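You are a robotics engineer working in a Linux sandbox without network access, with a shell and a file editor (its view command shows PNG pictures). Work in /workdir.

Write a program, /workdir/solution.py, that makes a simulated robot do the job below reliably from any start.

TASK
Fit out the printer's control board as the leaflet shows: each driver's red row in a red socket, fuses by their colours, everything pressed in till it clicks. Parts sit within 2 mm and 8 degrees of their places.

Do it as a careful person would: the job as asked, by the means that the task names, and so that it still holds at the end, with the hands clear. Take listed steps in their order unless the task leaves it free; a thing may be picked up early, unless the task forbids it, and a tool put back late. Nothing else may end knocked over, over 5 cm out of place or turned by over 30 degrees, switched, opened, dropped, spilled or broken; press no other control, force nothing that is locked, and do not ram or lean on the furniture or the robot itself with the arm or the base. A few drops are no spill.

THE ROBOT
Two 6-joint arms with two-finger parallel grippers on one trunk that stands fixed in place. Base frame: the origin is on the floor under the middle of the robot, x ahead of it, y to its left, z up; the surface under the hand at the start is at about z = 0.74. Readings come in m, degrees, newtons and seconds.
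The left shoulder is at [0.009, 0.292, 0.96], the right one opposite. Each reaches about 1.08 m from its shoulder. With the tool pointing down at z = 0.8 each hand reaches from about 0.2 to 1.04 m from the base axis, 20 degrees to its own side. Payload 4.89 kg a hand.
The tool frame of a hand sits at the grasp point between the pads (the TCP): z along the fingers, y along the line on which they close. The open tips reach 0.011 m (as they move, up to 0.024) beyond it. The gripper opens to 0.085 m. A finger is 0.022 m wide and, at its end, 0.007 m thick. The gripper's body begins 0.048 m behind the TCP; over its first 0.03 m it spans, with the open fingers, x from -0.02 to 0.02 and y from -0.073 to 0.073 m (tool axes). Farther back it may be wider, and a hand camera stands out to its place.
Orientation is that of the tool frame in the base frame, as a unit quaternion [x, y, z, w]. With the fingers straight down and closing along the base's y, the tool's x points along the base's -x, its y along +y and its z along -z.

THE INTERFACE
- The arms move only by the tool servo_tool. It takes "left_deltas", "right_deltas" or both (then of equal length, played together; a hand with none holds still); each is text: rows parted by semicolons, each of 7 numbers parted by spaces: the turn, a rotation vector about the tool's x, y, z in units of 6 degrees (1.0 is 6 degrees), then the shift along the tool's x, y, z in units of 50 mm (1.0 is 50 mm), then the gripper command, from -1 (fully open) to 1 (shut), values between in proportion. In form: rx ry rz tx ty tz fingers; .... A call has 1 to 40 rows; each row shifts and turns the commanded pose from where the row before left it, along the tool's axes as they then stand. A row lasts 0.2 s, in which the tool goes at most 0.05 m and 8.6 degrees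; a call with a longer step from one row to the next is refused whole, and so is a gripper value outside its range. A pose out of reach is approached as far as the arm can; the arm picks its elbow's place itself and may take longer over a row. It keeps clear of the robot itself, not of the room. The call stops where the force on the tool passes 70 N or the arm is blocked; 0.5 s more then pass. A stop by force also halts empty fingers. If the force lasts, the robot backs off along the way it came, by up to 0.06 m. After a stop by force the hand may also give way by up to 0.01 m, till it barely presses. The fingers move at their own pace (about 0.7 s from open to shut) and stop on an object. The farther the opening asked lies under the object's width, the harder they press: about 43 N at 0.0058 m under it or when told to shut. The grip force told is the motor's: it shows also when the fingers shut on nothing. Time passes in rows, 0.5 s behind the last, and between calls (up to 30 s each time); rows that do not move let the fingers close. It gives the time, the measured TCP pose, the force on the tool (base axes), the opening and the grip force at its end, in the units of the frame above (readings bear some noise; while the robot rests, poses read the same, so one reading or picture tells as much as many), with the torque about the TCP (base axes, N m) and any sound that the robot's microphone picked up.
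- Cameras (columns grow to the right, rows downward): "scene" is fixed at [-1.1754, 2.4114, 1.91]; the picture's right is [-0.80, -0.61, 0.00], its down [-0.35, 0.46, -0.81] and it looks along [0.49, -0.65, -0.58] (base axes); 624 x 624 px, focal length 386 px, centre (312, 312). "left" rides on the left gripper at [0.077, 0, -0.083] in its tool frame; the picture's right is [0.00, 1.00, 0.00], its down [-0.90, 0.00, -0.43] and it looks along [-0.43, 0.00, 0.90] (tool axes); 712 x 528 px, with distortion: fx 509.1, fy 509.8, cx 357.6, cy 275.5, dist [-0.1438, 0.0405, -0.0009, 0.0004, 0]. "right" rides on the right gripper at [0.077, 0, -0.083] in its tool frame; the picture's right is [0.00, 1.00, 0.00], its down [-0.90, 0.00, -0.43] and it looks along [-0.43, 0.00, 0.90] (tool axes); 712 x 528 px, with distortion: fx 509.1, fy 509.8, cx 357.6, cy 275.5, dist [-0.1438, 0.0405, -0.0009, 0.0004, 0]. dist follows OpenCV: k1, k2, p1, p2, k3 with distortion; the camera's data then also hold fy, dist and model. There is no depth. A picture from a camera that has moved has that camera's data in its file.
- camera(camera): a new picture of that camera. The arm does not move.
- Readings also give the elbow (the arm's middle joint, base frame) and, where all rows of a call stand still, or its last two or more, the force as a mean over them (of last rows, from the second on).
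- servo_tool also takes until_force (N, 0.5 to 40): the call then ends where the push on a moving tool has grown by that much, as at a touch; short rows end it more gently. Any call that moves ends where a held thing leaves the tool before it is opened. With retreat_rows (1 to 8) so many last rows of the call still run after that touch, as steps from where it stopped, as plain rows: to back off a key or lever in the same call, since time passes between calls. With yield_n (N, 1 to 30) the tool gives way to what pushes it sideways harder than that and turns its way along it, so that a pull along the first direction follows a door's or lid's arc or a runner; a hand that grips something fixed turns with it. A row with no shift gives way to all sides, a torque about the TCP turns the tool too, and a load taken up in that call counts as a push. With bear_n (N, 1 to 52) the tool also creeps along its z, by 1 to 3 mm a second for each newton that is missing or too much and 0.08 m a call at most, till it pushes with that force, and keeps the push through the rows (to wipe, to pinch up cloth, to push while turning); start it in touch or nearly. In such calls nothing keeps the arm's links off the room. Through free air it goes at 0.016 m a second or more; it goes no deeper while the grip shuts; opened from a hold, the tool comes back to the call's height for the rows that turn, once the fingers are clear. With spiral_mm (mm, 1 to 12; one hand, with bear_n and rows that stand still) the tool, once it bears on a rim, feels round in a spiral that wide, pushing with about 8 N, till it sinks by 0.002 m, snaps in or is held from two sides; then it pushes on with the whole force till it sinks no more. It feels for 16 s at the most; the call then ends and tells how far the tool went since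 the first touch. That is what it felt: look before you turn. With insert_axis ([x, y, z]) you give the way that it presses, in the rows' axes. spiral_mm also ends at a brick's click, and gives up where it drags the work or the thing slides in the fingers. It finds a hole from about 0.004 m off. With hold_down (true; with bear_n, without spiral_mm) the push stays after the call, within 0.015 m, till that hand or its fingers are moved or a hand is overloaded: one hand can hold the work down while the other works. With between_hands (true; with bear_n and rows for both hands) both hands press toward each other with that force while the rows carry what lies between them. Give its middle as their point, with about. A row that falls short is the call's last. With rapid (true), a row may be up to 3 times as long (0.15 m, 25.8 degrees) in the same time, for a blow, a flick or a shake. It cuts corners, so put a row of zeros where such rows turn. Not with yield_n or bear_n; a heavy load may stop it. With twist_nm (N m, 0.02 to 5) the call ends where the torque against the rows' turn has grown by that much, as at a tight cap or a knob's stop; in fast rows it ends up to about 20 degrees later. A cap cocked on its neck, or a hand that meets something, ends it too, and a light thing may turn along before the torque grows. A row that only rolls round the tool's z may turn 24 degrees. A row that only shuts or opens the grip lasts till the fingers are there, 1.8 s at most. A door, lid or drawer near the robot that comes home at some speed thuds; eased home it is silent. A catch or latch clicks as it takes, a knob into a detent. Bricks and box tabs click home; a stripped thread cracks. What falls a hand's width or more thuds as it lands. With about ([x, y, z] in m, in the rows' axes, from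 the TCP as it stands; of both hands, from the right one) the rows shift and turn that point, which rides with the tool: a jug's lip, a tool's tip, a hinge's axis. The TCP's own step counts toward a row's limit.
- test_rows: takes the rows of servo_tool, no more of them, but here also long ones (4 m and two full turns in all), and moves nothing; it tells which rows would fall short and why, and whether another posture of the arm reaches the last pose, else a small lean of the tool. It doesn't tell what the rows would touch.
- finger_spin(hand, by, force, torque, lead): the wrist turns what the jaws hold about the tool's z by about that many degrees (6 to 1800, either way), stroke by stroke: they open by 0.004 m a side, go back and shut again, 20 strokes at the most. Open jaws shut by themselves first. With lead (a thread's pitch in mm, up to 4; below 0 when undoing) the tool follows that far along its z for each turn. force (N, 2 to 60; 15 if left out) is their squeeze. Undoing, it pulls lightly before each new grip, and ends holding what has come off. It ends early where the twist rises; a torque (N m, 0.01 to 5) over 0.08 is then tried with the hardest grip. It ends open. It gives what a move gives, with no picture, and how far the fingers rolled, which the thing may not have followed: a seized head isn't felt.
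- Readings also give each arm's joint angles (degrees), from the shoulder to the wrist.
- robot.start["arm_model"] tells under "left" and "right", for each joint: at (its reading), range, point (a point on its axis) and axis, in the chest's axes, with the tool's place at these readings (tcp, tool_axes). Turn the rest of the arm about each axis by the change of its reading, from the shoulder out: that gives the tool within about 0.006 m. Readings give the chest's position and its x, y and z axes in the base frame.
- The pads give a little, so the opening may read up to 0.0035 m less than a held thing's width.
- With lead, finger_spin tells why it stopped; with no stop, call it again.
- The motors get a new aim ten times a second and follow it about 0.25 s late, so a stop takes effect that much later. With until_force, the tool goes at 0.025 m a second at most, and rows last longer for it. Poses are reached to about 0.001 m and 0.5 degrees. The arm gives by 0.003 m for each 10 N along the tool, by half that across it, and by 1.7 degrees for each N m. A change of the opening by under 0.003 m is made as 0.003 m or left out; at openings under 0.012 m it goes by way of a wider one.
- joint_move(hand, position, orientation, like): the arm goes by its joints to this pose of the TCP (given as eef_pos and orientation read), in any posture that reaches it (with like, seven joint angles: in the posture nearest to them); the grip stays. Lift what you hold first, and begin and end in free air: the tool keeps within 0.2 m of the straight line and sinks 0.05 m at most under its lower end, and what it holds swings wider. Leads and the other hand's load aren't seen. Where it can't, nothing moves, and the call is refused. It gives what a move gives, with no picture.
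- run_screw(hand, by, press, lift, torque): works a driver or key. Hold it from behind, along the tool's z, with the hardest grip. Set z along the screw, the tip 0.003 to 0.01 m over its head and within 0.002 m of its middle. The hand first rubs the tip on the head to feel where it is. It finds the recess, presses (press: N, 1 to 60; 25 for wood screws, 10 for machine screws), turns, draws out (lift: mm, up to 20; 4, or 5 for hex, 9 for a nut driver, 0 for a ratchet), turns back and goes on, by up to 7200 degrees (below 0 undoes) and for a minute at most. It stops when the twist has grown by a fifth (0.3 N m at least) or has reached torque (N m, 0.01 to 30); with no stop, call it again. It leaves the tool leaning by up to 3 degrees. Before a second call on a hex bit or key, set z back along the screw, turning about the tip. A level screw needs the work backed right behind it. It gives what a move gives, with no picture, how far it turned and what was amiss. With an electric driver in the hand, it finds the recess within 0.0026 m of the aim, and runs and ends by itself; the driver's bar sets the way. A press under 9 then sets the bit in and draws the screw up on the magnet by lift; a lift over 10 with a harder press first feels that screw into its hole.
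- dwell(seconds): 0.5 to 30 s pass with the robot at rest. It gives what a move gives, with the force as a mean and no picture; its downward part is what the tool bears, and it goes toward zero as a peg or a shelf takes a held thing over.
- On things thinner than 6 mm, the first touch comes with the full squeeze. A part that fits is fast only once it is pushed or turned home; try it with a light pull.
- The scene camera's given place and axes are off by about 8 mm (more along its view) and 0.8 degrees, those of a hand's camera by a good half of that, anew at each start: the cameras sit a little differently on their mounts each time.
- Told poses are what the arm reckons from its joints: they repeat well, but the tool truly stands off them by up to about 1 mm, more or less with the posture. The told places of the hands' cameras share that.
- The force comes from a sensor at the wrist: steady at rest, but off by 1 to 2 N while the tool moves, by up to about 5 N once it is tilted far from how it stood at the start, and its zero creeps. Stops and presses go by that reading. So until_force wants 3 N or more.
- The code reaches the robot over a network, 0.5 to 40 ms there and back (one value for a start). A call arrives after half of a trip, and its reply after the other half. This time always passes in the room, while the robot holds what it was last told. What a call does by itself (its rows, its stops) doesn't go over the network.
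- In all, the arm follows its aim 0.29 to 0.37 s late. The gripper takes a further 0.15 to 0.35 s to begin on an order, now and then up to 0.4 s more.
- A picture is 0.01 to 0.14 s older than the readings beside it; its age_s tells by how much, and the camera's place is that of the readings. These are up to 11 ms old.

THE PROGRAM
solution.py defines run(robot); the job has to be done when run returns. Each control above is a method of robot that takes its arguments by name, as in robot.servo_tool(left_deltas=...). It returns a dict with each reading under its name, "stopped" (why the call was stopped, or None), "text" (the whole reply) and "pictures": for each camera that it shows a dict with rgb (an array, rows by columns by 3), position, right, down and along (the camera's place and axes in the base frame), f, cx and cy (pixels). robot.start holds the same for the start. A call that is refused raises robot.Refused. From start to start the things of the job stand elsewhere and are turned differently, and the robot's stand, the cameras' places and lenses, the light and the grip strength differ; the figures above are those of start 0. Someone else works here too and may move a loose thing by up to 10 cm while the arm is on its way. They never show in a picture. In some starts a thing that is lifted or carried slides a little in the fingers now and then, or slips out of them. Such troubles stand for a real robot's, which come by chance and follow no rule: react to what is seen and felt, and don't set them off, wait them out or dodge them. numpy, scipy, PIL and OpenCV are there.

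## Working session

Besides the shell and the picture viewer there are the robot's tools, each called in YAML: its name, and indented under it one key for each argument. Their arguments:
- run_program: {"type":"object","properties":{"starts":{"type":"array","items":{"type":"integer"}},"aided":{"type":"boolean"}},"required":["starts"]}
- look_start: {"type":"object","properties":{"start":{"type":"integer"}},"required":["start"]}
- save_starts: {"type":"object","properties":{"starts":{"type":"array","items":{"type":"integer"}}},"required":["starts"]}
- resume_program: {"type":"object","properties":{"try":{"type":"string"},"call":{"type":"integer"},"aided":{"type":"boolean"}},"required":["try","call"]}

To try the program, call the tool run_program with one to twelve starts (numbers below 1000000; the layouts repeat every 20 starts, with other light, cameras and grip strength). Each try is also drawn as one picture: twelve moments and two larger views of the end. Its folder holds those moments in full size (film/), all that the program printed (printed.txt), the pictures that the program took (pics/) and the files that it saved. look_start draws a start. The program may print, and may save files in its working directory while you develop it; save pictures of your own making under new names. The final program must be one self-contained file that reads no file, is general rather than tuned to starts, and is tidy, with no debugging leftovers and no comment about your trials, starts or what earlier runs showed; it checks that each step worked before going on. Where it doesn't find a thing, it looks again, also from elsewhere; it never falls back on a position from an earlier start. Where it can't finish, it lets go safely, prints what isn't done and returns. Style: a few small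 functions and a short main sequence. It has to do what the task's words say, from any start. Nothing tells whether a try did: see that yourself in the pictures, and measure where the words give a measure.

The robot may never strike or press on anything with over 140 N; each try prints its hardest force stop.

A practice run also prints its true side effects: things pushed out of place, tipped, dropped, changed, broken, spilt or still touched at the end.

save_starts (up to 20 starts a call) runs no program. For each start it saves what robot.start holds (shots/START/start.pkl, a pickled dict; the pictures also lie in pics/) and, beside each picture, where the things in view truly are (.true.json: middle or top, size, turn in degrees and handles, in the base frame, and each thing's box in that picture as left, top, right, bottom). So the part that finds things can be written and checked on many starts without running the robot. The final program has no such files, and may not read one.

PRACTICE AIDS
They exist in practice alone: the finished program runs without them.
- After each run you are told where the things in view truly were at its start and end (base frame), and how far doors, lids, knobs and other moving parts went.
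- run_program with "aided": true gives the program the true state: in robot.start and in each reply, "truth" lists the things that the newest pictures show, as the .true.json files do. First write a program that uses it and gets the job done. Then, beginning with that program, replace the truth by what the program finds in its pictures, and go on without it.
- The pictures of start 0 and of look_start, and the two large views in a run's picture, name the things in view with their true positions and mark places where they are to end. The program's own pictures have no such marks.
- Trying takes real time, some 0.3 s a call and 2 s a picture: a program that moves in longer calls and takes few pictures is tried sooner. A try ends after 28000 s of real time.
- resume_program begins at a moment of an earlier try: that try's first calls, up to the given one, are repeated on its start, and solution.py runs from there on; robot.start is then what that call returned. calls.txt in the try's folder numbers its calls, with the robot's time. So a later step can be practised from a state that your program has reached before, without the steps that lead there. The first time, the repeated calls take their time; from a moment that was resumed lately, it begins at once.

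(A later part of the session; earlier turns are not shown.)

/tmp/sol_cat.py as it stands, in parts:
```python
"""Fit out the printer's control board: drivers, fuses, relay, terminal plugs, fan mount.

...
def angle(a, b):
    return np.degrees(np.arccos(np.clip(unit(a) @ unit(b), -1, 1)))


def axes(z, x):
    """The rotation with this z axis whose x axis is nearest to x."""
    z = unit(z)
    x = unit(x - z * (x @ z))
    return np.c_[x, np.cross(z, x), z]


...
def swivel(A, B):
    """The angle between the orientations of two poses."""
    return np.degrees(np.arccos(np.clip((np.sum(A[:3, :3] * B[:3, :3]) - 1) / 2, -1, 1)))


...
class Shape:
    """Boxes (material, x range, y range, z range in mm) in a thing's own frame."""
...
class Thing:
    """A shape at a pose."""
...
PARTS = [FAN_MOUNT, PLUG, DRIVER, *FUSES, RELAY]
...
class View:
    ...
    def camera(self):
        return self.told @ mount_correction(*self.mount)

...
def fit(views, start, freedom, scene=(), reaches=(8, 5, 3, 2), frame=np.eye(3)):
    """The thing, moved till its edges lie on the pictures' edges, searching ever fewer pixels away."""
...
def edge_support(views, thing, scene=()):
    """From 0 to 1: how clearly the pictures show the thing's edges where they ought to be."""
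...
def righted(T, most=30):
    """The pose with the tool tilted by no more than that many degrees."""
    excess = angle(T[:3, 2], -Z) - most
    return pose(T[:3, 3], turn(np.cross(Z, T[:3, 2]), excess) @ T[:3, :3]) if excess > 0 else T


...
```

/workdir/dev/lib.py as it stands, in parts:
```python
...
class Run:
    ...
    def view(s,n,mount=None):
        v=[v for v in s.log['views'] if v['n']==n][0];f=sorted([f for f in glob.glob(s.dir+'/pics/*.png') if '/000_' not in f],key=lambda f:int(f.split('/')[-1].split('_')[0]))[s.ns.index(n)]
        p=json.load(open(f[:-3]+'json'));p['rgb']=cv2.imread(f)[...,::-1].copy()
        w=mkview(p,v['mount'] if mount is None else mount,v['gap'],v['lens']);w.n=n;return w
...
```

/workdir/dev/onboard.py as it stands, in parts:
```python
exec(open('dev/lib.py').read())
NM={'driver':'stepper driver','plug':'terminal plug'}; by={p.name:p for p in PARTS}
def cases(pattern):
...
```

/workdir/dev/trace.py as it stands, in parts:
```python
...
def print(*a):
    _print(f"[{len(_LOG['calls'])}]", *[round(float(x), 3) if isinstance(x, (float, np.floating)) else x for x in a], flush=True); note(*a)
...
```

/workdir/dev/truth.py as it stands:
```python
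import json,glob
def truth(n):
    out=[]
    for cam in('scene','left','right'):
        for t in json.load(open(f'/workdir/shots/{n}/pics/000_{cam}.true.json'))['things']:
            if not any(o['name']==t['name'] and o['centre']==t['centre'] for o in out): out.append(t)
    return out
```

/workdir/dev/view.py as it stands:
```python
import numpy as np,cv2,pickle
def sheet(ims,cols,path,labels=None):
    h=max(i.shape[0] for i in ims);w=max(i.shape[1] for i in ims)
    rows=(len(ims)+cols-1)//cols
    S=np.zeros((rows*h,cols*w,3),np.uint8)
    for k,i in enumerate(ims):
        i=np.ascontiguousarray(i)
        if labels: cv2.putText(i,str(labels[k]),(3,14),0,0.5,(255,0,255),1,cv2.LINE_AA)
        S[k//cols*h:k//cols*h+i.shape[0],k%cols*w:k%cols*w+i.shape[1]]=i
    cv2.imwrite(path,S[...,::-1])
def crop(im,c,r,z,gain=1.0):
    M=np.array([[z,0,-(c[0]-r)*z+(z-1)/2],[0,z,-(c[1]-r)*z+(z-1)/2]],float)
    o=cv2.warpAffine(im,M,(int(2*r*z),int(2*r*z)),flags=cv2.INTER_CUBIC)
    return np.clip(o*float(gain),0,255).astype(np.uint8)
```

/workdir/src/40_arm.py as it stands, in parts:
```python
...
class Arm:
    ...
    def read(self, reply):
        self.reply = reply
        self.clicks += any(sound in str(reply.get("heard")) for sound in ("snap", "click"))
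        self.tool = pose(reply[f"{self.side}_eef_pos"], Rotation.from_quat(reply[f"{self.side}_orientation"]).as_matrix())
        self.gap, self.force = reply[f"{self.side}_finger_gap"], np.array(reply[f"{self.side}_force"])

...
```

```bash
cd /workdir; cat > dev/slides.py <<'E'
exec(open('dev/lib.py').read())
NM={'driver':'stepper driver','plug':'terminal plug'}; by={p.name:p for p in PARTS}
E=[]
for d in sorted(sum([glob.glob('runs/'+p) for p in sys.argv[1:]],[])):
    R=Run(d.split('/')[-1]); side='left' if R.start%20 in(5,14) else 'right'; fresh=False
    for nt in R.log['notes']:
        if nt[1]=='inspect': fresh=True
        if nt[1]=='sight' and fresh:
            fresh=False; held,board,gr=[Thing(by.get(a) or Shape(b),T) for a,b,T in nt[2]]; r=R.calls[nt[0]-1][2]; v=R.view(nt[0])
            t=min([t for t in r['truth'] if t['name']==NM.get(held.shape.name,held.shape.name)],key=lambda t:np.linalg.norm(t['centre']-gr.middle),default=None)
            if not t: continue
            e=(t['centre']-gr.middle)@v.tool[:3,:3]*1e3; f=(held.middle-gr.middle)@v.tool[:3,:3]*1e3
            line=axes(gr.middle-v.camera[:3,3],v.tool[:3,0]); c=fit([v],gr,(0.2,0.2,0.3,0.4,0.3,0.1),[board],frame=line); s=edge_support([v],c,[board])
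            E.append((*e,s,t['tilt']))
            if np.linalg.norm(e)>2.3 or t['tilt']>2 or s<0.47: print(R.start,nt[0],held.shape.name,'true',e.round(1),'tilt',t['tilt'],'fit',f.round(1),round(swivel(held.pose,gr.pose),1),'support %.2f -> %.2f'%(s,edge_support([v],held,[board])),'tool tilt',round(angle(v.tool[:3,2],-Z)))
E=np.array(E); print(len(E),np.percentile(E,[5,50,95],axis=0).round(2))
E
python3 dev/slides.py '019_*' '020_*' '024_*' '025_*'
```

```text
2 847 blue fuse true [ 0.7 -0.1  0.6] tilt 3 fit [ 0. -0. -0.] 0.3 support 0.27 -> 0.28 tool tilt 15
2 1222 plug true [ 1.  -0.1  0.1] tilt 2 fit [ 1.3 -0.7 -2. ] 0.5 support 0.42 -> 0.50 tool tilt 0
7 337 red fuse true [-2.6  1.  -0.9] tilt 1 fit [-1.9  0.6  0.2] 0.3 support 0.65 -> 0.67 tool tilt 9
7 818 plug true [ 2.8 -0.9  0.4] tilt 2 fit [0.2 0.4 0.2] 0.1 support 0.64 -> 0.63 tool tilt 0
7 991 plug true [ 1.9 -0.1 -0.4] tilt 6 fit [-0.1  0.2 -0.1] 0.1 support 0.51 -> 0.51 tool tilt 0
7 1103 plug true [ 3.6 -0.2  0.7] tilt 2 fit [2.1 0.8 0.1] 1.1 support 0.65 -> 0.67 tool tilt 0
7 1217 plug true [ 4.  -0.4  2.4] tilt 1 fit [2.1 0.8 1.9] 0.7 support 0.19 -> 0.77 tool tilt 0
2 524 relay true [-0.8  0.7  0.6] tilt 0 fit [ 1.3 -0.3 -2. ] 3.5 support 0.24 -> 0.46 tool tilt 12
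2 665 fan mount true [ 1.2 -1.   0.2] tilt 0 fit [ 0.3 -0.7  0.1] 0.3 support 0.46 -> 0.46 tool tilt 0
5 520 yellow fuse true [ 2.1 -0.7  1.2] tilt 1 fit [0.5 0.9 0.5] 0.2 support 0.75 -> 0.74 tool tilt 12
5 625 plug true [ 0.1  0.5 -0.2] tilt 1 fit [-0.4 -0.2  0.1] 0.8 support 0.32 -> 0.34 tool tilt 0
5 672 plug true [-2.3  0.4 -0.4] tilt 1 fit [-2.1 -0.2 -0.3] 2.1 support 0.15 -> 0.39 tool tilt 0
5 738 plug true [ 0.8 -0.2 -0.2] tilt 0 fit [-0.1 -0.   0. ] 1.9 support 0.32 -> 0.34 tool tilt 0
5 823 plug true [ 0.5  0.2 -0.9] tilt 4 fit [-1.2  0.2  0.9] 1.0 support 0.43 -> 0.44 tool tilt 0
7 514 red fuse true [-2.6  0.1 -0.7] tilt 2 fit [-1.2  0.6 -0.7] 0.0 support 0.64 -> 0.64 tool tilt 9
7 718 plug true [ 1.4 -0.5  2.6] tilt 0 fit [0.6 1.  0.5] 0.1 support 0.64 -> 0.65 tool tilt 1
7 767 plug true [ 0.8 -0.3  0.3] tilt 5 fit [-0.4  0.6 -0.2] 0.0 support 0.58 -> 0.58 tool tilt 0
9 316 driver true [-2.1  0.7  0.2] tilt 1 fit [-2.7  0.   0.3] 0.7 support 0.21 -> 0.59 tool tilt 1
9 709 relay true [ 0.4 -1.5  0.1] tilt 1 fit [-3.   0.2  3.5] 2.2 support 0.36 -> 0.65 tool tilt 12
3 73 driver true [-0.5 -1.5  1.9] tilt 0 fit [-0.2 -0.1 -0.2] 0.0 support 0.63 -> 0.63 tool tilt 0
12 135 driver true [ 2.   1.7 -0.5] tilt 0 fit [0.2 0.2 0.1] 0.1 support 0.56 -> 0.56 tool tilt 3
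12 222 driver true [ 1.9  1.7 -0.3] tilt 0 fit [0.  0.2 0. ] 0.1 support 0.54 -> 0.54 tool tilt 0
12 323 driver true [1.4 2.2 0.1] tilt 0 fit [-0.   0.2 -0. ] 0.2 support 0.60 -> 0.60 tool tilt 1
12 135 driver true [ 2.   1.7 -0.5] tilt 0 fit [0.2 0.2 0.1] 0.1 support 0.56 -> 0.56 tool tilt 3
12 222 driver true [ 1.9  1.7 -0.3] tilt 0 fit [0.  0.2 0. ] 0.1 support 0.54 -> 0.54 tool tilt 0
12 323 driver true [1.4 2.2 0.1] tilt 0 fit [-0.   0.2 -0. ] 0.2 support 0.60 -> 0.60 tool tilt 1
15 117 driver true [ 1.3 -0.3  2.7] tilt 0 fit [ 1.1 -0.   0.8] 0.1 support 0.57 -> 0.57 tool tilt 0
15 309 driver true [ 1.4 -0.1  2.3] tilt 0 fit [ 1.2 -0.   0.8] 0.3 support 0.63 -> 0.63 tool tilt 0
6 122 driver true [ 0.7  0.4 -0.1] tilt 1 fit [ 0.6 -0.   0.4] 14.2 support 0.42 -> 0.58 tool tilt 0
6 175 driver true [-0.6 -0.4  0.7] tilt 1 fit [ 1.2 -0.  -2.8] 2.1 support 0.44 -> 0.50 tool tilt 1
6 339 driver true [0.2 0.  0.8] tilt 1 fit [-0.  0. -0.] 0.1 support 0.47 -> 0.47 tool tilt 0
128 [[-1.04 -1.33 -0.72  0.33  0.  ]
 [ 0.35 -0.13  0.1   0.6   0.  ]
 [ 1.99  1.65  1.3   0.8   2.  ]]
```

```bash
cd /workdir; ls; wc -l src/*; ls runs | tail -20
```

```text
bak
dev
notes.txt
pics
runs
shots
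solution.py
src
start0
v
   27 src/00_head.py
  154 src/10_geom.py
  139 src/20_models.py
  274 src/30_vision.py
  131 src/35_table.py
  124 src/40_arm.py
  165 src/50_bench.py
  136 src/60_plan.py
  205 src/70_act.py
   62 src/90_main.py
 1417 total
022_start32
022_start33
022_start34
023_start35
023_start36
023_start37
023_start38
023_start39
024_start11
024_start13
024_start14
024_start17
024_start3
024_start8
025_start1
025_start10
025_start12
025_start15
025_start4
025_start6
```

```bash
cd /workdir; cat src/00_head.py src/10_geom.py src/20_models.py src/30_vision.py
```

```text
"""Fit out the printer's control board: drivers, fuses, relay, terminal plugs, fan mount.

One arm does the work. Its camera is calibrated on the board, and every thing is found by fitting a
box model to pictures. Lying parts go by way of a free spot near the table's edge, where the hand
has room to tilt and take them by their top end. Poses are 4x4 matrices, in metres, in the base frame.
"""
from copy import copy
from dataclasses import dataclass, replace
from functools import cache, cached_property, lru_cache
from itertools import product

import cv2
import numpy as np
from scipy.ndimage import maximum_filter1d
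from scipy.optimize import least_squares
from scipy.spatial.transform import Rotation

MM = 0.001
X, Y, Z = np.eye(3)
TABLE_Z = 0.74
SAFE_Z = TABLE_Z + 0.108


class Trouble(Exception):
    """A step that did not work out."""


# ---------------------------------------------------------------- geometry

def unit(v):
    return np.asarray(v, float) / np.linalg.norm(v, axis=-1, keepdims=True)


def turn(axis, degrees):
    return Rotation.from_rotvec(unit(axis) * np.radians(degrees)).as_matrix()


def heading(degrees):
    return np.array([np.cos(np.radians(degrees)), np.sin(np.radians(degrees)), 0.0])


def bearing(v):
    return np.degrees(np.arctan2(v[1], v[0]))


def angle(a, b):
    return np.degrees(np.arccos(np.clip(unit(a) @ unit(b), -1, 1)))


def axes(z, x):
    """The rotation with this z axis whose x axis is nearest to x."""
    z = unit(z)
    x = unit(x - z * (x @ z))
    return np.c_[x, np.cross(z, x), z]


def pose(position=(0, 0, 0), rotation=np.eye(3)):
    T = np.eye(4)
    T[:3, :3], T[:3, 3] = rotation, position
    return T


def inverse(T):
    return pose(-T[:3, :3].T @ T[:3, 3], T[:3, :3].T)


def apply(T, points):
    return points @ T[:3, :3].T + T[:3, 3]


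def shifted(T, shift):
    return pose(T[:3, 3] + shift, T[:3, :3])


def nudged(T, step, pivot):
    """T turned by the rotation vector step[:3] about the pivot and shifted by step[3:]."""
    R = Rotation.from_rotvec(step[:3]).as_matrix()
    return pose(pivot + step[3:] - R @ pivot, R) @ T


def step_to(A, B, pivot):
    """The step that nudges B to A."""
    change = A @ inverse(B)
    return np.r_[Rotation.from_matrix(change[:3, :3]).as_rotvec(), apply(change, pivot) - pivot]


def distance(A, B):
    return np.linalg.norm(A[:3, 3] - B[:3, 3])


def swivel(A, B):
    """The angle between the orientations of two poses."""
    return np.degrees(np.arccos(np.clip((np.sum(A[:3, :3] * B[:3, :3]) - 1) / 2, -1, 1)))


def span(middle, size):
    return middle - size / 2, middle + size / 2


class Shape:
    """Boxes (material, x range, y range, z range in mm) in a thing's own frame."""

    def __init__(self, boxes):
        self.boxes = list(boxes)
        self.material = np.array([list(MATERIALS).index(box[0]) for box in self.boxes])
        ranges = np.sort([box[1:] for box in self.boxes], axis=2) * MM
        self.low, self.high = ranges[..., 0], ranges[..., 1]
        self.corners = np.array([corner for box in ranges for corner in product(*box)])
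        self.middle = (self.low.min(0) + self.high.max(0)) / 2
        self.size = self.high.max(0) - self.low.min(0)
        self.radius = np.linalg.norm(self.corners - self.middle, axis=1).max()
        self.area = self.size.prod() / self.size.min() / MM ** 2

    @cached_property
    def outline(self):
        """Points along all box edges, and their directions."""
        points, directions = [], []
        for (low, high), axis in product(zip(self.low, self.high), range(3)):
            count = int((high[axis] - low[axis]) / max(self.radius / 50, 0.7 * MM))
            steps = list(zip(low, high))
            steps[axis] = np.linspace(low[axis], high[axis], count + 2)[1:-1]
            points += product(*steps)
            directions += [np.eye(3)[axis]] * 4 * count
        return np.array(points), np.array(directions)

    @cached_property
    def cloud(self):
        """Points throughout the boxes, at most 15 mm apart."""
        return np.array([point for ends in zip(self.low, self.high)
                         for point in product(*(np.linspace(a, b, 2 + int((b - a) / 0.015)) for a, b in zip(*ends)))])


@dataclass(eq=False)
class Thing:
    """A shape at a pose."""
    shape: Shape
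    pose: np.ndarray

    def at(self, T):
        return Thing(self.shape, T)

    @property
    def middle(self):
        return apply(self.pose, self.shape.middle)

    @property
    def corners(self):
        return apply(self.pose, self.shape.corners)

    def cast(self, origin, rays):
        """Distance, material (0 for a miss) and face axis of each ray's first hit."""
        shape, towards = self.shape, self.middle - origin
        hits = np.zeros((3, len(rays)))
        hits[0] = np.inf
        close = towards @ towards - (rays @ towards) ** 2 < shape.radius ** 2
        start = apply(inverse(self.pose), origin)
        slope = (1 / (rays[close] @ self.pose[:3, :3] + 1e-12)).T.astype(np.float32)[:, None]
        a, b = ((side - start).T.astype(np.float32)[..., None] * slope for side in (shape.low, shape.high))
        entries = np.minimum(a, b)
        near, far = entries.max(0), np.maximum(a, b).min(0)
        near[(near > far) | (far < 0)] = np.inf
        box, ray = near.argmin(0), np.arange(near.shape[1])
        hits[:, close] = near[box, ray], shape.material[box] * np.isfinite(near[box, ray]), entries[:, box, ray].argmax(0)
        return hits

    @cached_property
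    def points(self):
        return np.r_[self.corners, apply(self.pose, self.shape.outline[0])]

    def clearance(self, points, most):
        """The distance to the nearest of the points, or most if that is less."""
        shape, local = self.shape, apply(inverse(self.pose), points)
        local = local[(np.abs(local - shape.middle) < shape.size / 2 + most).all(1), None]
        return np.linalg.norm(np.maximum(np.maximum(shape.low - local, local - shape.high), 0), axis=2).min(initial=most)

    def room(self, others, most):
        """The distance to the nearest of the other things, or most if that is less."""
        near = [other for other in others if self.clearance(other.middle[None], other.shape.radius + most) < other.shape.radius + most]
        return min((a.clearance(b.points, most) for other in near for a, b in ((self, other), (other, self))), default=most)


# ---------------------------------------------------------------- the things

# Each material's colour relative to the table top, and how readily its pixels show each tint.
TINTS = ("pale", "dark", "red", "orange", "yellow", "green", "blue")
MATERIALS = {
    "table": ((1.0, 1.0, 1.0), {"pale": 1}),
    "steel": ((1.0, 1.0, 1.0), {"pale": 1}),
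    "white": ((1.2, 1.2, 1.2), {"pale": 1}),
    "grey": ((0.6, 0.6, 0.6), {"pale": 1, "dark": 0.3}),
    "black": ((0.25, 0.25, 0.25), {"dark": 1}),
    "red": ((1.0, 0.2, 0.2), {"red": 1}),
    "orange": ((1.2, 0.65, 0.15), {"orange": 1}),
    "yellow": ((1.2, 1.05, 0.2), {"yellow": 1}),
    "gold": ((1.0, 0.8, 0.35), {"yellow": 0.5, "orange": 0.5, "pale": 0.5, "dark": 0.1}),
    "pins": ((1.0, 0.9, 0.65), {"yellow": 0.5, "orange": 0.5, "pale": 0.8, "dark": 0.1, "red": 0.1}),
    "green": ((0.3, 0.8, 0.35), {"green": 1}),
    "pcb": ((0.2, 0.35, 0.25), {"green": 0.6, "dark": 0.2, "pale": 0.7}),
    "blue": ((0.2, 0.4, 0.9), {"blue": 1, "dark": 0.1}),
}
COLOURS = np.array([colour for colour, _ in MATERIALS.values()])
LOG_ODDS = np.log([[shown.get(tint, 0.04) for tint in TINTS] for _, shown in MATERIALS.values()])


class Part(Shape):
    """A part, upright as it sits on the board.

    It is first spotted as a patch of its colour. rests are the turns (axis, degrees) in which it can lie. handles are the ways to hold it: the axis
    along which the jaws close, the height and the width there, and how low the fingertips may go if
    it is to be put in that way, all in mm. A keyed part fits only one way round.
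    """

    def __init__(self, name, colour, keyed, boxes, rests, handles):
        super().__init__(boxes)
        self.name, self.keyed, self.handles = name, keyed, handles
        self.tint = next(iter(MATERIALS[colour][1]))
        self.patch = max(np.sort(np.ptp(box[1:], axis=1))[1:].prod() for box in boxes if box[0] == colour)
        turns = [turn(*rest) for rest in rests]
        self.rests = [pose([*-(R @ self.middle)[:2], -(self.corners @ R[2]).min()], R) for R in turns]


DRIVER = Part(
    "driver", "blue", True,
    [("white", span(0, 15.2), span(0, 20.3), (2.45, 4.05)), ("blue", span(0, 10), span(0, 14), (4.05, 17))]
    + [box for colour, x in (("red", -6.35), ("black", 6.35))
       for box in ((colour, span(x, 2.5), span(0, 20.3), (0, 2.45)), (colour, span(x, 2.5), span(0, 20.3), (4.05, 5)),
                   ("pins", span(x, 0.7), span(0, 18.8), (-6, 0)))],
    [(Y, 102), (Y, -102), (Y, 0), (X, 104), (X, -104), (X, 180)],
    [(Y, 10, 14, 5.7), (X, 10, 10, 5.7), (Y, 2.4, 20.3, None), (X, 2.4, 15.2, None), (Z, 5.5, 23, None)])
FUSES = [Part(
    f"{colour} fuse", colour, False,
    [(colour, span(0, 4.8), span(0, 18.6), (0, 10.5)), (colour, span(0, 5.5), span(0, 19), (10.5, 12.6))]
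    + [("steel", span(0, 0.7), span(y, 5.2), (-6.5, 0)) for y in (-4.65, 4.65)],
    [(Y, 88), (X, 90), (X, 180)],
    [(Y, 7, 19, 1.5), (X, 7, 5.5, 1.5), (Y, 7, 19, None), (Z, 3, 19.1, None)])
    for colour in ("red", "blue", "yellow")]
RELAY = Part(
    "relay", "black", False,
    [("black", span(0, 22), span(0, 15.5), (0, 24))]
    + [("gold", span(x, 0.8), span(0, 9.8), (-7.9, 0)) for x in (-4.55, 4.55)],
    [(X, 90), (Y, 90), (X, 180)],
    [(X, 14, 22, 2), (Y, 14, 15.6, 2), (X, 12, 22, None), (Y, 12, 15.6, None), (Z, 8, 32, None)])
PLUG = Part(
    "plug", "green", True,
    [("green", span(0, 20.4), span(0, 11.2), (8, 22)), ("green", span(0, 19), (-2, 4.5), (0, 8))]
    + [box for x in (-7.62, -2.54, 2.54, 7.62) for box in (("steel", span(x, 3.3), span(0.45, 3.3), (21.7, 22.1)),
                                                           ("black", span(x, 3.2), (-5.65, -4.6), (11, 15.5)))],
    [(X, 90), (X, -90), (X, 0), (Y, 90), (Y, -90), (X, 180)],
    [(Y, 18.5, 11.2, 14.6), (X, 14, 20.4, None), (Y, 14, 11.2, None), (Z, 11, 22, None)])
FAN_MOUNT = Part(
    "fan mount", "black", False,
    [("orange", span(0, 147.2), span(0, 43.8), (0, 4.8)), ("black", span(0, 39.5), span(0, 39.5), (4.8, 14.6))]
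    + [box for x in (-80, 80) for box in (("orange", span(x, 16.8), span(0, 4), (0, 7.7)),
                                          ("orange", span(x, 4), span(0, 16.8), (0, 7.7)))],
    [(X, 0)],
    [(Y, 9, 40, 5.8), (X, 9, 40, 5.8)])
PARTS = [FAN_MOUNT, PLUG, DRIVER, *FUSES, RELAY]

# The board's frame is in the middle of its top face: x along the row of drivers, y towards that row.
BOARD_HEIGHT = 53.7 * MM
DRIVER_X, FUSE_X, PLUG_X = (-56, -28, 0, 28, 56), (-74, -48, -22), (42, 72)
BOARD = Shape(
    [("steel", span(0, 200), span(0, 110), (-53.7, -5)),
     ("pcb", span(0, 180), span(0, 96), (-1.6, 0)),
     ("white", span(12, 18.2), span(-27, 18.2), (0, 8))]
    + [box for x in DRIVER_X for box in (("red", span(x - 6.35, 4.8), span(20, 23.2), (0, 8.5)),
                                         ("black", (x - 3.95, x + 8.75), span(20, 23.2), (0, 8.5)))]
    + [box for fuse, x in zip(FUSES, FUSE_X) for box in (("black", span(x, 6.4), span(-25, 22), (0, 9)),
                                                         (fuse.tint, span(x, 16), span(-42.25, 7.6), (-1, 0.02)))]
    + [box for x in PLUG_X for box in (("green", span(x, 23.8), span(-30.5, 11.8), (0, 9)),
                                       ("green", span(x, 23.8), (-26, -24.6), (9, 15)))]
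    + [box for x in (-80, 80) for box in (("steel", span(x, 8), span(20, 8), (0, 33)),
                                          ("steel", span(x, 4.5), span(20, 4.5), (33, 39)))])
RACK_Y = (-58, 0, 58)
RACK = Shape([("steel", span(0, 43.6), span(0, 167.6), (-1, 0))] + [("grey", span(0, 9.5), span(y, 26), (0, 11)) for y in RACK_Y])


@dataclass(frozen=True)
class Seat:
    """Where a part belongs on the board and how deep it goes in, in mm.

    A socket that grips right behind its mouth has a rim: the shift that sets the part on it instead.
    """
    part: Part
    place: tuple
    depth: float
    rim: tuple = None


# In the leaflet's order.
SEATS = ([Seat(DRIVER, (x, 20, 8.5), 6) for x in DRIVER_X]
         + [Seat(fuse, (x, -25, 9), 6.5, (0, 4.6, 0)) for fuse, x in zip(FUSES, FUSE_X)]
         + [Seat(RELAY, (12, -27, 8), 7.9, (3.3, 0, 0))]
         + [Seat(PLUG, (x, -32.15, 1), 8, (0, -4.2, 0)) for x in PLUG_X]
         + [Seat(FAN_MOUNT, (0, 20, 33), 6)])


def fingertip(gap):
    """How far the fingertips reach beyond the TCP: they swing on links as the jaws close."""
    return np.sqrt(0.05715 ** 2 - (gap / 2 - 0.0051) ** 2) - 0.0328


@cache
def hand_shape(half):
    """The gripper and its camera in the tool's frame, with the jaws half mm from the middle."""
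    tip = fingertip(2 * half * MM) / MM
    fingers = [("black", span(0, width), (side * half, side * (half + thickness)), (tip - back, tip - front))
               for side in (-1, 1)
               for width, thickness, front, back in ((22, 7.5, 0, 20), (22, 13, 20, 38), (27, 27, 36, 50), (39, 36, 50, 75))]
    return Shape(fingers + [("black", span(0, 44), span(0, 2 * max(54, half + 36)), (-90, -48)),
                            ("black", span(0, 82), span(0, 84), (-200, -88)),
                            ("black", (-58, -27), span(0, 50), (-115, -71)),
                            ("black", (61, 101), span(0, 50), (-114, -73)),
                            ("black", (37, 101), span(0, 50), (-130, -110))])


def hand_at(tool, gap):
    return Thing(hand_shape(round(gap / MM * 2) / 4), tool)


# ---------------------------------------------------------------- pictures

class View:
    """A hand camera's picture. The correction of the camera's mount is shared with its arm."""

    def __init__(self, picture, mount, lens, gap):
        self.mount, self.told = mount, told_pose(picture)
        self.tool = self.told @ inverse(lens)
        self.fingers = Thing(Shape(hand_at(self.tool, gap).shape.boxes[:8]), self.tool)
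        self.matrix = np.array([[picture["f"], 0, picture["cx"]], [0, picture["fy"], picture["cy"]], [0, 0, 1]])
        self.dist = np.array(picture["dist"], float)
        rgb = cv2.GaussianBlur(picture["rgb"].astype(np.float32), (0, 0), 0.7)
        self.rgb = rgb / table_colour(rgb)
        self.tint = tints(self.rgb)
        self.bare = (self.tint == 0) & (self.rgb.min(2) > 0.84 * self.rgb.max(2))

    @property
    def camera(self):
        return self.told @ mount_correction(*self.mount)

    def project(self, points):
        local = apply(inverse(self.camera), points)
        a, b = np.moveaxis(np.clip(local[..., :2] / np.maximum(local[..., 2:], 1e-3), -1.5, 1.5), -1, 0)
        k1, k2, p1, p2, k3 = self.dist
        r = a * a + b * b
        scale = 1 + r * (k1 + r * (k2 + r * k3))
        bent = np.stack([a * scale + 2 * p1 * a * b + p2 * (r + 2 * a * a),
                         b * scale + 2 * p2 * a * b + p1 * (r + 2 * b * b)], -1)
        return bent * self.matrix.diagonal()[:2] + self.matrix[:2, 2]

    def rays(self, pixels):
        flat = cv2.undistortPoints(np.reshape(pixels, (-1, 1, 2)).astype(float), self.matrix, self.dist)[:, 0]
        return unit(np.c_[flat, np.ones(len(flat))] @ self.camera[:3, :3].T)

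    def on_level(self, pixel, z):
        origin, ray = self.camera[:3, 3], self.rays(pixel)[0]
        return origin + ray * (z - origin[2]) / min(ray[2], -0.05)

    def range(self, points):
        return np.linalg.norm(points - self.camera[:3, 3], axis=-1)

    def across(self, point, size):
        """How many pixels a length covers at that point."""
        return size * self.matrix[0, 0] / self.range(point)

    def inside(self, pixels, margin=0):
        return ((pixels >= margin) & (pixels <= np.array(self.tint.shape[::-1]) - 1 - margin)).all(-1)

    def cast(self, scene, rays):
        """Distance, material and face axis where the rays first meet the fingers or a thing of the scene."""
        hits = np.array([thing.cast(self.camera[:3, 3], rays) for thing in (self.fingers, *scene)])
        depth, material, face = hits[hits[:, 0].argmin(0), :, np.arange(len(rays))].T
        return depth, material.astype(int), face

    def sees(self, points, scene, margin=0):
        depth = self.cast(scene, unit(points - self.camera[:3, 3]))[0]
        return self.inside(self.project(points), margin) & (depth > self.range(points) - 0.2 * MM)


def told_pose(picture):
    return pose(picture["position"], axes(picture["along"], np.array(picture["right"])))


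@lru_cache(16)
def mount_correction(*step):
    return nudged(np.eye(4), np.array(step), np.zeros(3))


def table_colour(rgb):
    """The commonest colour among the picture's brighter, greyish pixels."""
    pixels = rgb[::4, ::4].reshape(-1, 3) + 1
    pixels = pixels[pixels.min(1) > 0.7 * pixels.max(1)]
    pixels = pixels[pixels.mean(1) > 0.55 * np.percentile(pixels.mean(1), 85)]
    return np.median(pixels, 0)


def tints(rgb):
    """Each pixel's index into TINTS."""
    hue, saturation, value = cv2.split(cv2.cvtColor(rgb, cv2.COLOR_RGB2HSV))
    coloured = (saturation > 0.22) & (saturation * value > 0.09)
    by_hue = np.array([2, 3, 4, 5, 6, 2])[np.digitize(hue, [15, 38, 75, 180, 290])]
    return np.where(coloured, by_hue, value < 0.42).astype(np.uint8)


def sample(image, pixels, method=cv2.INTER_LINEAR):
    pixels = pixels.astype(np.float32)
    return cv2.remap(image, pixels[..., 0], pixels[..., 1], method, borderMode=cv2.BORDER_REPLICATE)


def find_edges(view, thing, reach, scene):
    """For the thing's visible edge points: the points, picture normals, best pixels nearby, contrasts."""
    own, directions = thing.shape.outline
    keep = view.sees(apply(thing.pose, own), [thing, *scene], reach + 2)
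    if not keep.any():
        return np.zeros((0, 3)), np.zeros((0, 2)), np.zeros((0, 2)), np.zeros(0)
    own, points = own[keep], apply(thing.pose, own[keep])
    pixels = view.project(points)
    along = view.project(points + 0.1 * MM * directions[keep] @ thing.pose[:3, :3].T) - pixels
    normals = unit(along[:, ::-1] * (1, -1) + 1e-9)
    (_, behind, face), (_, ahead, other_face) = (view.cast([thing, *scene], view.rays(pixels + side * normals))
                                                 for side in (-1, 1))
    keep = (behind != ahead) | ((face != other_face) & (behind > 0))
    for side in (-4, 4):
        keep &= view.cast(scene, view.rays(pixels + side * normals))[0] > view.range(points) + 2 * MM
    change = COLOURS[ahead] - COLOURS[behind]
    plain = np.linalg.norm(change, axis=1) < 0.2
    change = unit(np.where(plain[:, None], 1.0, change - 0.5 * change.mean(1, keepdims=True)))

    offsets = np.arange(-reach - 1, reach + 1.1, 0.5)
    profiles = sample(view.rgb, pixels[:, None] + offsets[:, None] * normals[:, None])
    slopes = np.einsum("nsc,nc->ns", profiles[:, 4:] - profiles[:, :-4], change)
    offset, contrast = peaks(np.where(plain[:, None], 0.6 * np.abs(slopes), slopes), offsets[2:-2])
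    return own[keep], normals[keep], (pixels + offset[:, None] * normals)[keep], contrast[keep]


def peaks(curves, offsets):
    """Place and height of each curve's best peak, preferring those near offset 0."""
    rows, last = np.arange(len(curves)), len(offsets) - 2
    best = np.clip((curves * np.exp(-0.5 * (offsets / offsets[-1]) ** 2)).argmax(1), 1, last)
    best = np.clip(best + curves[rows[:, None], best[:, None] + (-1, 0, 1)].argmax(1) - 1, 1, last)
    before, peak, after = (curves[rows, best + k] for k in (-1, 0, 1))
    between = np.clip(0.5 * (after - before) / np.maximum(2 * peak - before - after, 1e-6), -1, 1)
    return offsets[best] + between * (offsets[1] - offsets[0]), np.maximum(peak, 0) * (peak >= np.maximum(before, after))


def solve(views, edges, thing, start, freedom, tolerance, frame=np.eye(3), calibrate=None):
    """The thing, moved to lay its edge points on their pixels to within about tolerance pixels.

    freedom is how far it is likely to be turned about the frame's x, y, z (degrees) and shifted along
    them (mm) from the start. With calibrate, a function that gives further misses, the camera's mount
    is corrected too.
    """
    mount = views[0].mount
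    scales = np.r_[np.radians(freedom[:3]), np.multiply(freedom[3:], MM), np.repeat([np.radians(1), 5 * MM], 3)]
    weights = np.clip(np.concatenate([found[3] for found in edges]) / 0.25, 0, 0.5)

    def place(values):
        step = values * scales[:len(values)]
        if calibrate:
            mount[:] = step[6:]
        return nudged(start.pose, np.r_[frame @ step[:3], frame @ step[3:6]], start.middle)

    def misses(values):
        T = place(values)
        errors = np.concatenate([((view.project(apply(T, points)) - pixels) * normals).sum(1)
                                 for view, (points, normals, pixels, _) in zip(views, edges)]) / tolerance
        return np.r_[weights * np.sign(errors) * np.sqrt(np.log1p(errors ** 2)), values, calibrate() if calibrate else []]

    so_far = step_to(thing.pose, start.pose, start.middle).reshape(2, 3) @ frame
    so_far = (np.r_[so_far.ravel(), mount] / scales)[:12 if calibrate else 6]
    found = least_squares(lambda change: misses(so_far + change), 0 * so_far, method="lm", ftol=1e-4, max_nfev=200)
    return thing.at(place(so_far + found.x))


def fit(views, start, freedom, scene=(), reaches=(8, 5, 3, 2), frame=np.eye(3)):
    """The thing, moved till its edges lie on the pictures' edges, searching ever fewer pixels away."""
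    thing = start
    for reach in reaches:
        edges = [find_edges(view, thing, reach, scene) for view in views]
        thing = solve(views, edges, thing, start, freedom, reach / 4, frame)
    return thing


def edge_support(views, thing, scene=()):
    """From 0 to 1: how clearly the pictures show the thing's edges where they ought to be."""
    support = [np.zeros(10)]
    for view in views:
        points, _, pixels, contrast = find_edges(view, thing, 2, scene)
        misses = np.linalg.norm(view.project(apply(thing.pose, points)) - pixels, axis=1)
        support.append(np.clip(contrast / 0.1, 0, 1) * np.exp(-0.5 * misses ** 2))
    return np.concatenate(support).mean()


def pixel_grid(view, point, radius, cell, scene):
    """Rays through a square grid around the point, and there each material's log odds against the scene."""
    steps = np.arange(-radius, radius + 1) * cell
    pixels = np.stack(np.meshgrid(steps, steps), -1) + view.project(point)
    rays = view.rays(pixels)
    depth, background, _ = (values.reshape(pixels.shape[:2]) for values in view.cast(scene, rays))
    shown = np.array([sample(view.tint, pixels + cell * np.array(spot), cv2.INTER_NEAREST)
                      for spot in product((-0.25, 0.25), repeat=2)])
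    evidence = (LOG_ODDS[:, shown] - LOG_ODDS[background, shown]).mean(1)
    return rays.reshape(*depth.shape, 3), np.float32(evidence * (view.inside(pixels) & (depth > view.range(point))))


def colour_support(views, thing, scene=()):
    """How well the thing explains the colours: log odds summed over its area in square mm, mean of the views."""
    total = 0.0
    for view in views:
        cell = thing.shape.radius / 24
        rays, evidence = pixel_grid(view, thing.middle, 24, view.across(thing.middle, cell), scene)
        material = thing.cast(view.camera[:3, 3], rays.reshape(-1, 3))[1].astype(int)
        hit = np.flatnonzero(material)
        total += evidence.reshape(len(evidence), -1)[material[hit], hit].sum() * (cell / MM) ** 2
    return total / len(views)


def search(view, shape, rests, spot, step, scene=()):
    """The shape in each rest and turn about the vertical where it best fits the colours near the spot, best first.

    The rests are poses on the floor; the spot is a point near the shape's middle.
    """
    size, guesses, pixel = max(16, int(shape.radius / (4 * MM))), [], view.project(spot)
    slack, cell = size * 2 // 3, view.across(spot, shape.radius) / size
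    rays, evidence = pixel_grid(view, spot, size + slack, cell, scene)
    rays = rays[slack:-slack, slack:-slack]
    for rest, yaw in product(rests, range(0, 360, step)):
        thing = Thing(shape, pose(rotation=turn(Z, yaw)) @ rest)
        thing = thing.at(shifted(thing.pose, view.on_level(pixel, thing.middle[2]) - thing.middle))
        material = thing.cast(view.camera[:3, 3], rays.reshape(-1, 3))[1].reshape(rays.shape[:2])
        scores = sum(cv2.matchTemplate(evidence[m], np.float32(material == m), cv2.TM_CCORR) for m in set(shape.material))
        _, score, _, offset = cv2.minMaxLoc(scores)
        best = view.on_level(pixel + (np.array(offset) - slack) * cell, thing.middle[2])
        guesses.append((score, thing.at(shifted(thing.pose, best - thing.middle))))
    return [thing for _, thing in sorted(guesses, key=lambda guess: -guess[0])]


def spots(view, part, level):
    """The middles, on that level, of the picture's patches that have the part's tint and about its size."""
    mask = cv2.morphologyEx(np.uint8(view.tint == TINTS.index(part.tint)), cv2.MORPH_CLOSE, np.ones((3, 3)))
    _, _, stats, centres = cv2.connectedComponentsWithStats(cv2.morphologyEx(mask, cv2.MORPH_OPEN, np.ones((3, 3))))
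    found = [(area, view.on_level(centre, level)) for area, centre in zip(stats[1:, 4], centres[1:])]
    return [spot for area, spot in found if 0.22 < area / view.across(spot, MM) ** 2 / part.patch < 3.5]


def distinct(guesses, count):
    """The first few guesses that are turned differently."""
    kept = []
    for guess in guesses:
        if len(kept) < count and all(swivel(guess.pose, other.pose) > 30 for other in kept):
            kept.append(guess)
    return kept


def find_board(view, shape):
    """The board as one picture shows it, or None."""
    green = cv2.blur(np.float32(view.tint == TINTS.index("green")), (121, 121))
    spot = view.on_level(cv2.minMaxLoc(green)[3], TABLE_Z + BOARD_HEIGHT / 2)
    guesses = search(view, shape, [pose((TABLE_Z + BOARD_HEIGHT) * Z)], spot, 4)
    boards = [fit([view], guess, (0.3, 0.3, 5, 8, 8, 8), reaches=(16, 12, 8, 5, 3, 2)) for guess in distinct(guesses, 2)]
    board = max(boards, key=lambda board: edge_support([view], board))
    note("board", board.middle * 1e3, bearing(board.pose[:3, 0]), np.array([(edge_support([view], b), colour_support([view], b)) for b in boards]).ravel())  # DBG
    return board if edge_support([view], board) > 0.45 and colour_support([view], board) > 3000 else None


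def levelled(board):
    """The board standing squarely on the table."""
    return board.at(pose([*board.pose[:2, 3], TABLE_Z + BOARD_HEIGHT], axes(Z, board.pose[:3, 0])))


def between_fingers(view):
    """The point midway between the fingertips as the picture shows it, in the camera's frame."""
    tips, bare = Thing(Shape(view.fingers.shape.boxes[::4]), view.tool), copy(view)
    bare.fingers = tips.at(shifted(view.tool, Z))
    seen = fit([bare], tips, (0.1, 0.1, 0.5, 1.5, 2, 1.5), reaches=(14, 10, 6, 3, 2), frame=view.tool[:3, :3])
    note("fingers", (seen.middle - tips.middle) @ view.tool[:3, :3] * 1e3, edge_support([bare], seen))  # DBG
    return apply(inverse(view.camera), seen.middle)


def agree(sightings):
    """The one board that all (view, board) sightings show, once the camera's mount is corrected.

    The last round also makes the fingers appear in the middle of the hand.
    """
    views = [view for view, _ in sightings]
    start = board = levelled(sightings[-1][1])
    edges, freedom = [find_edges(view, seen, 2, ()) for view, seen in sightings], (0.05, 0.05, 3, 5, 5, 0.01)
    for tolerance in (20, 4, 1):
        board = solve(views, edges, board, start, freedom, tolerance, calibrate=list)
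    middle = np.median([between_fingers(view) for view in views], axis=0)
    board = solve(views, edges, board, start, freedom, 0.5,
                  calibrate=lambda: [apply(inverse(views[0].tool) @ views[0].camera, middle)[1] / (0.01 * MM)])
    note("calibrated", board.middle * 1e3, bearing(board.pose[:3, 0]), np.degrees(views[0].mount[:3]), views[0].mount[3:] * 1e3, np.array([edge_support([v], board) for v in views]))  # DBG
    return board
```

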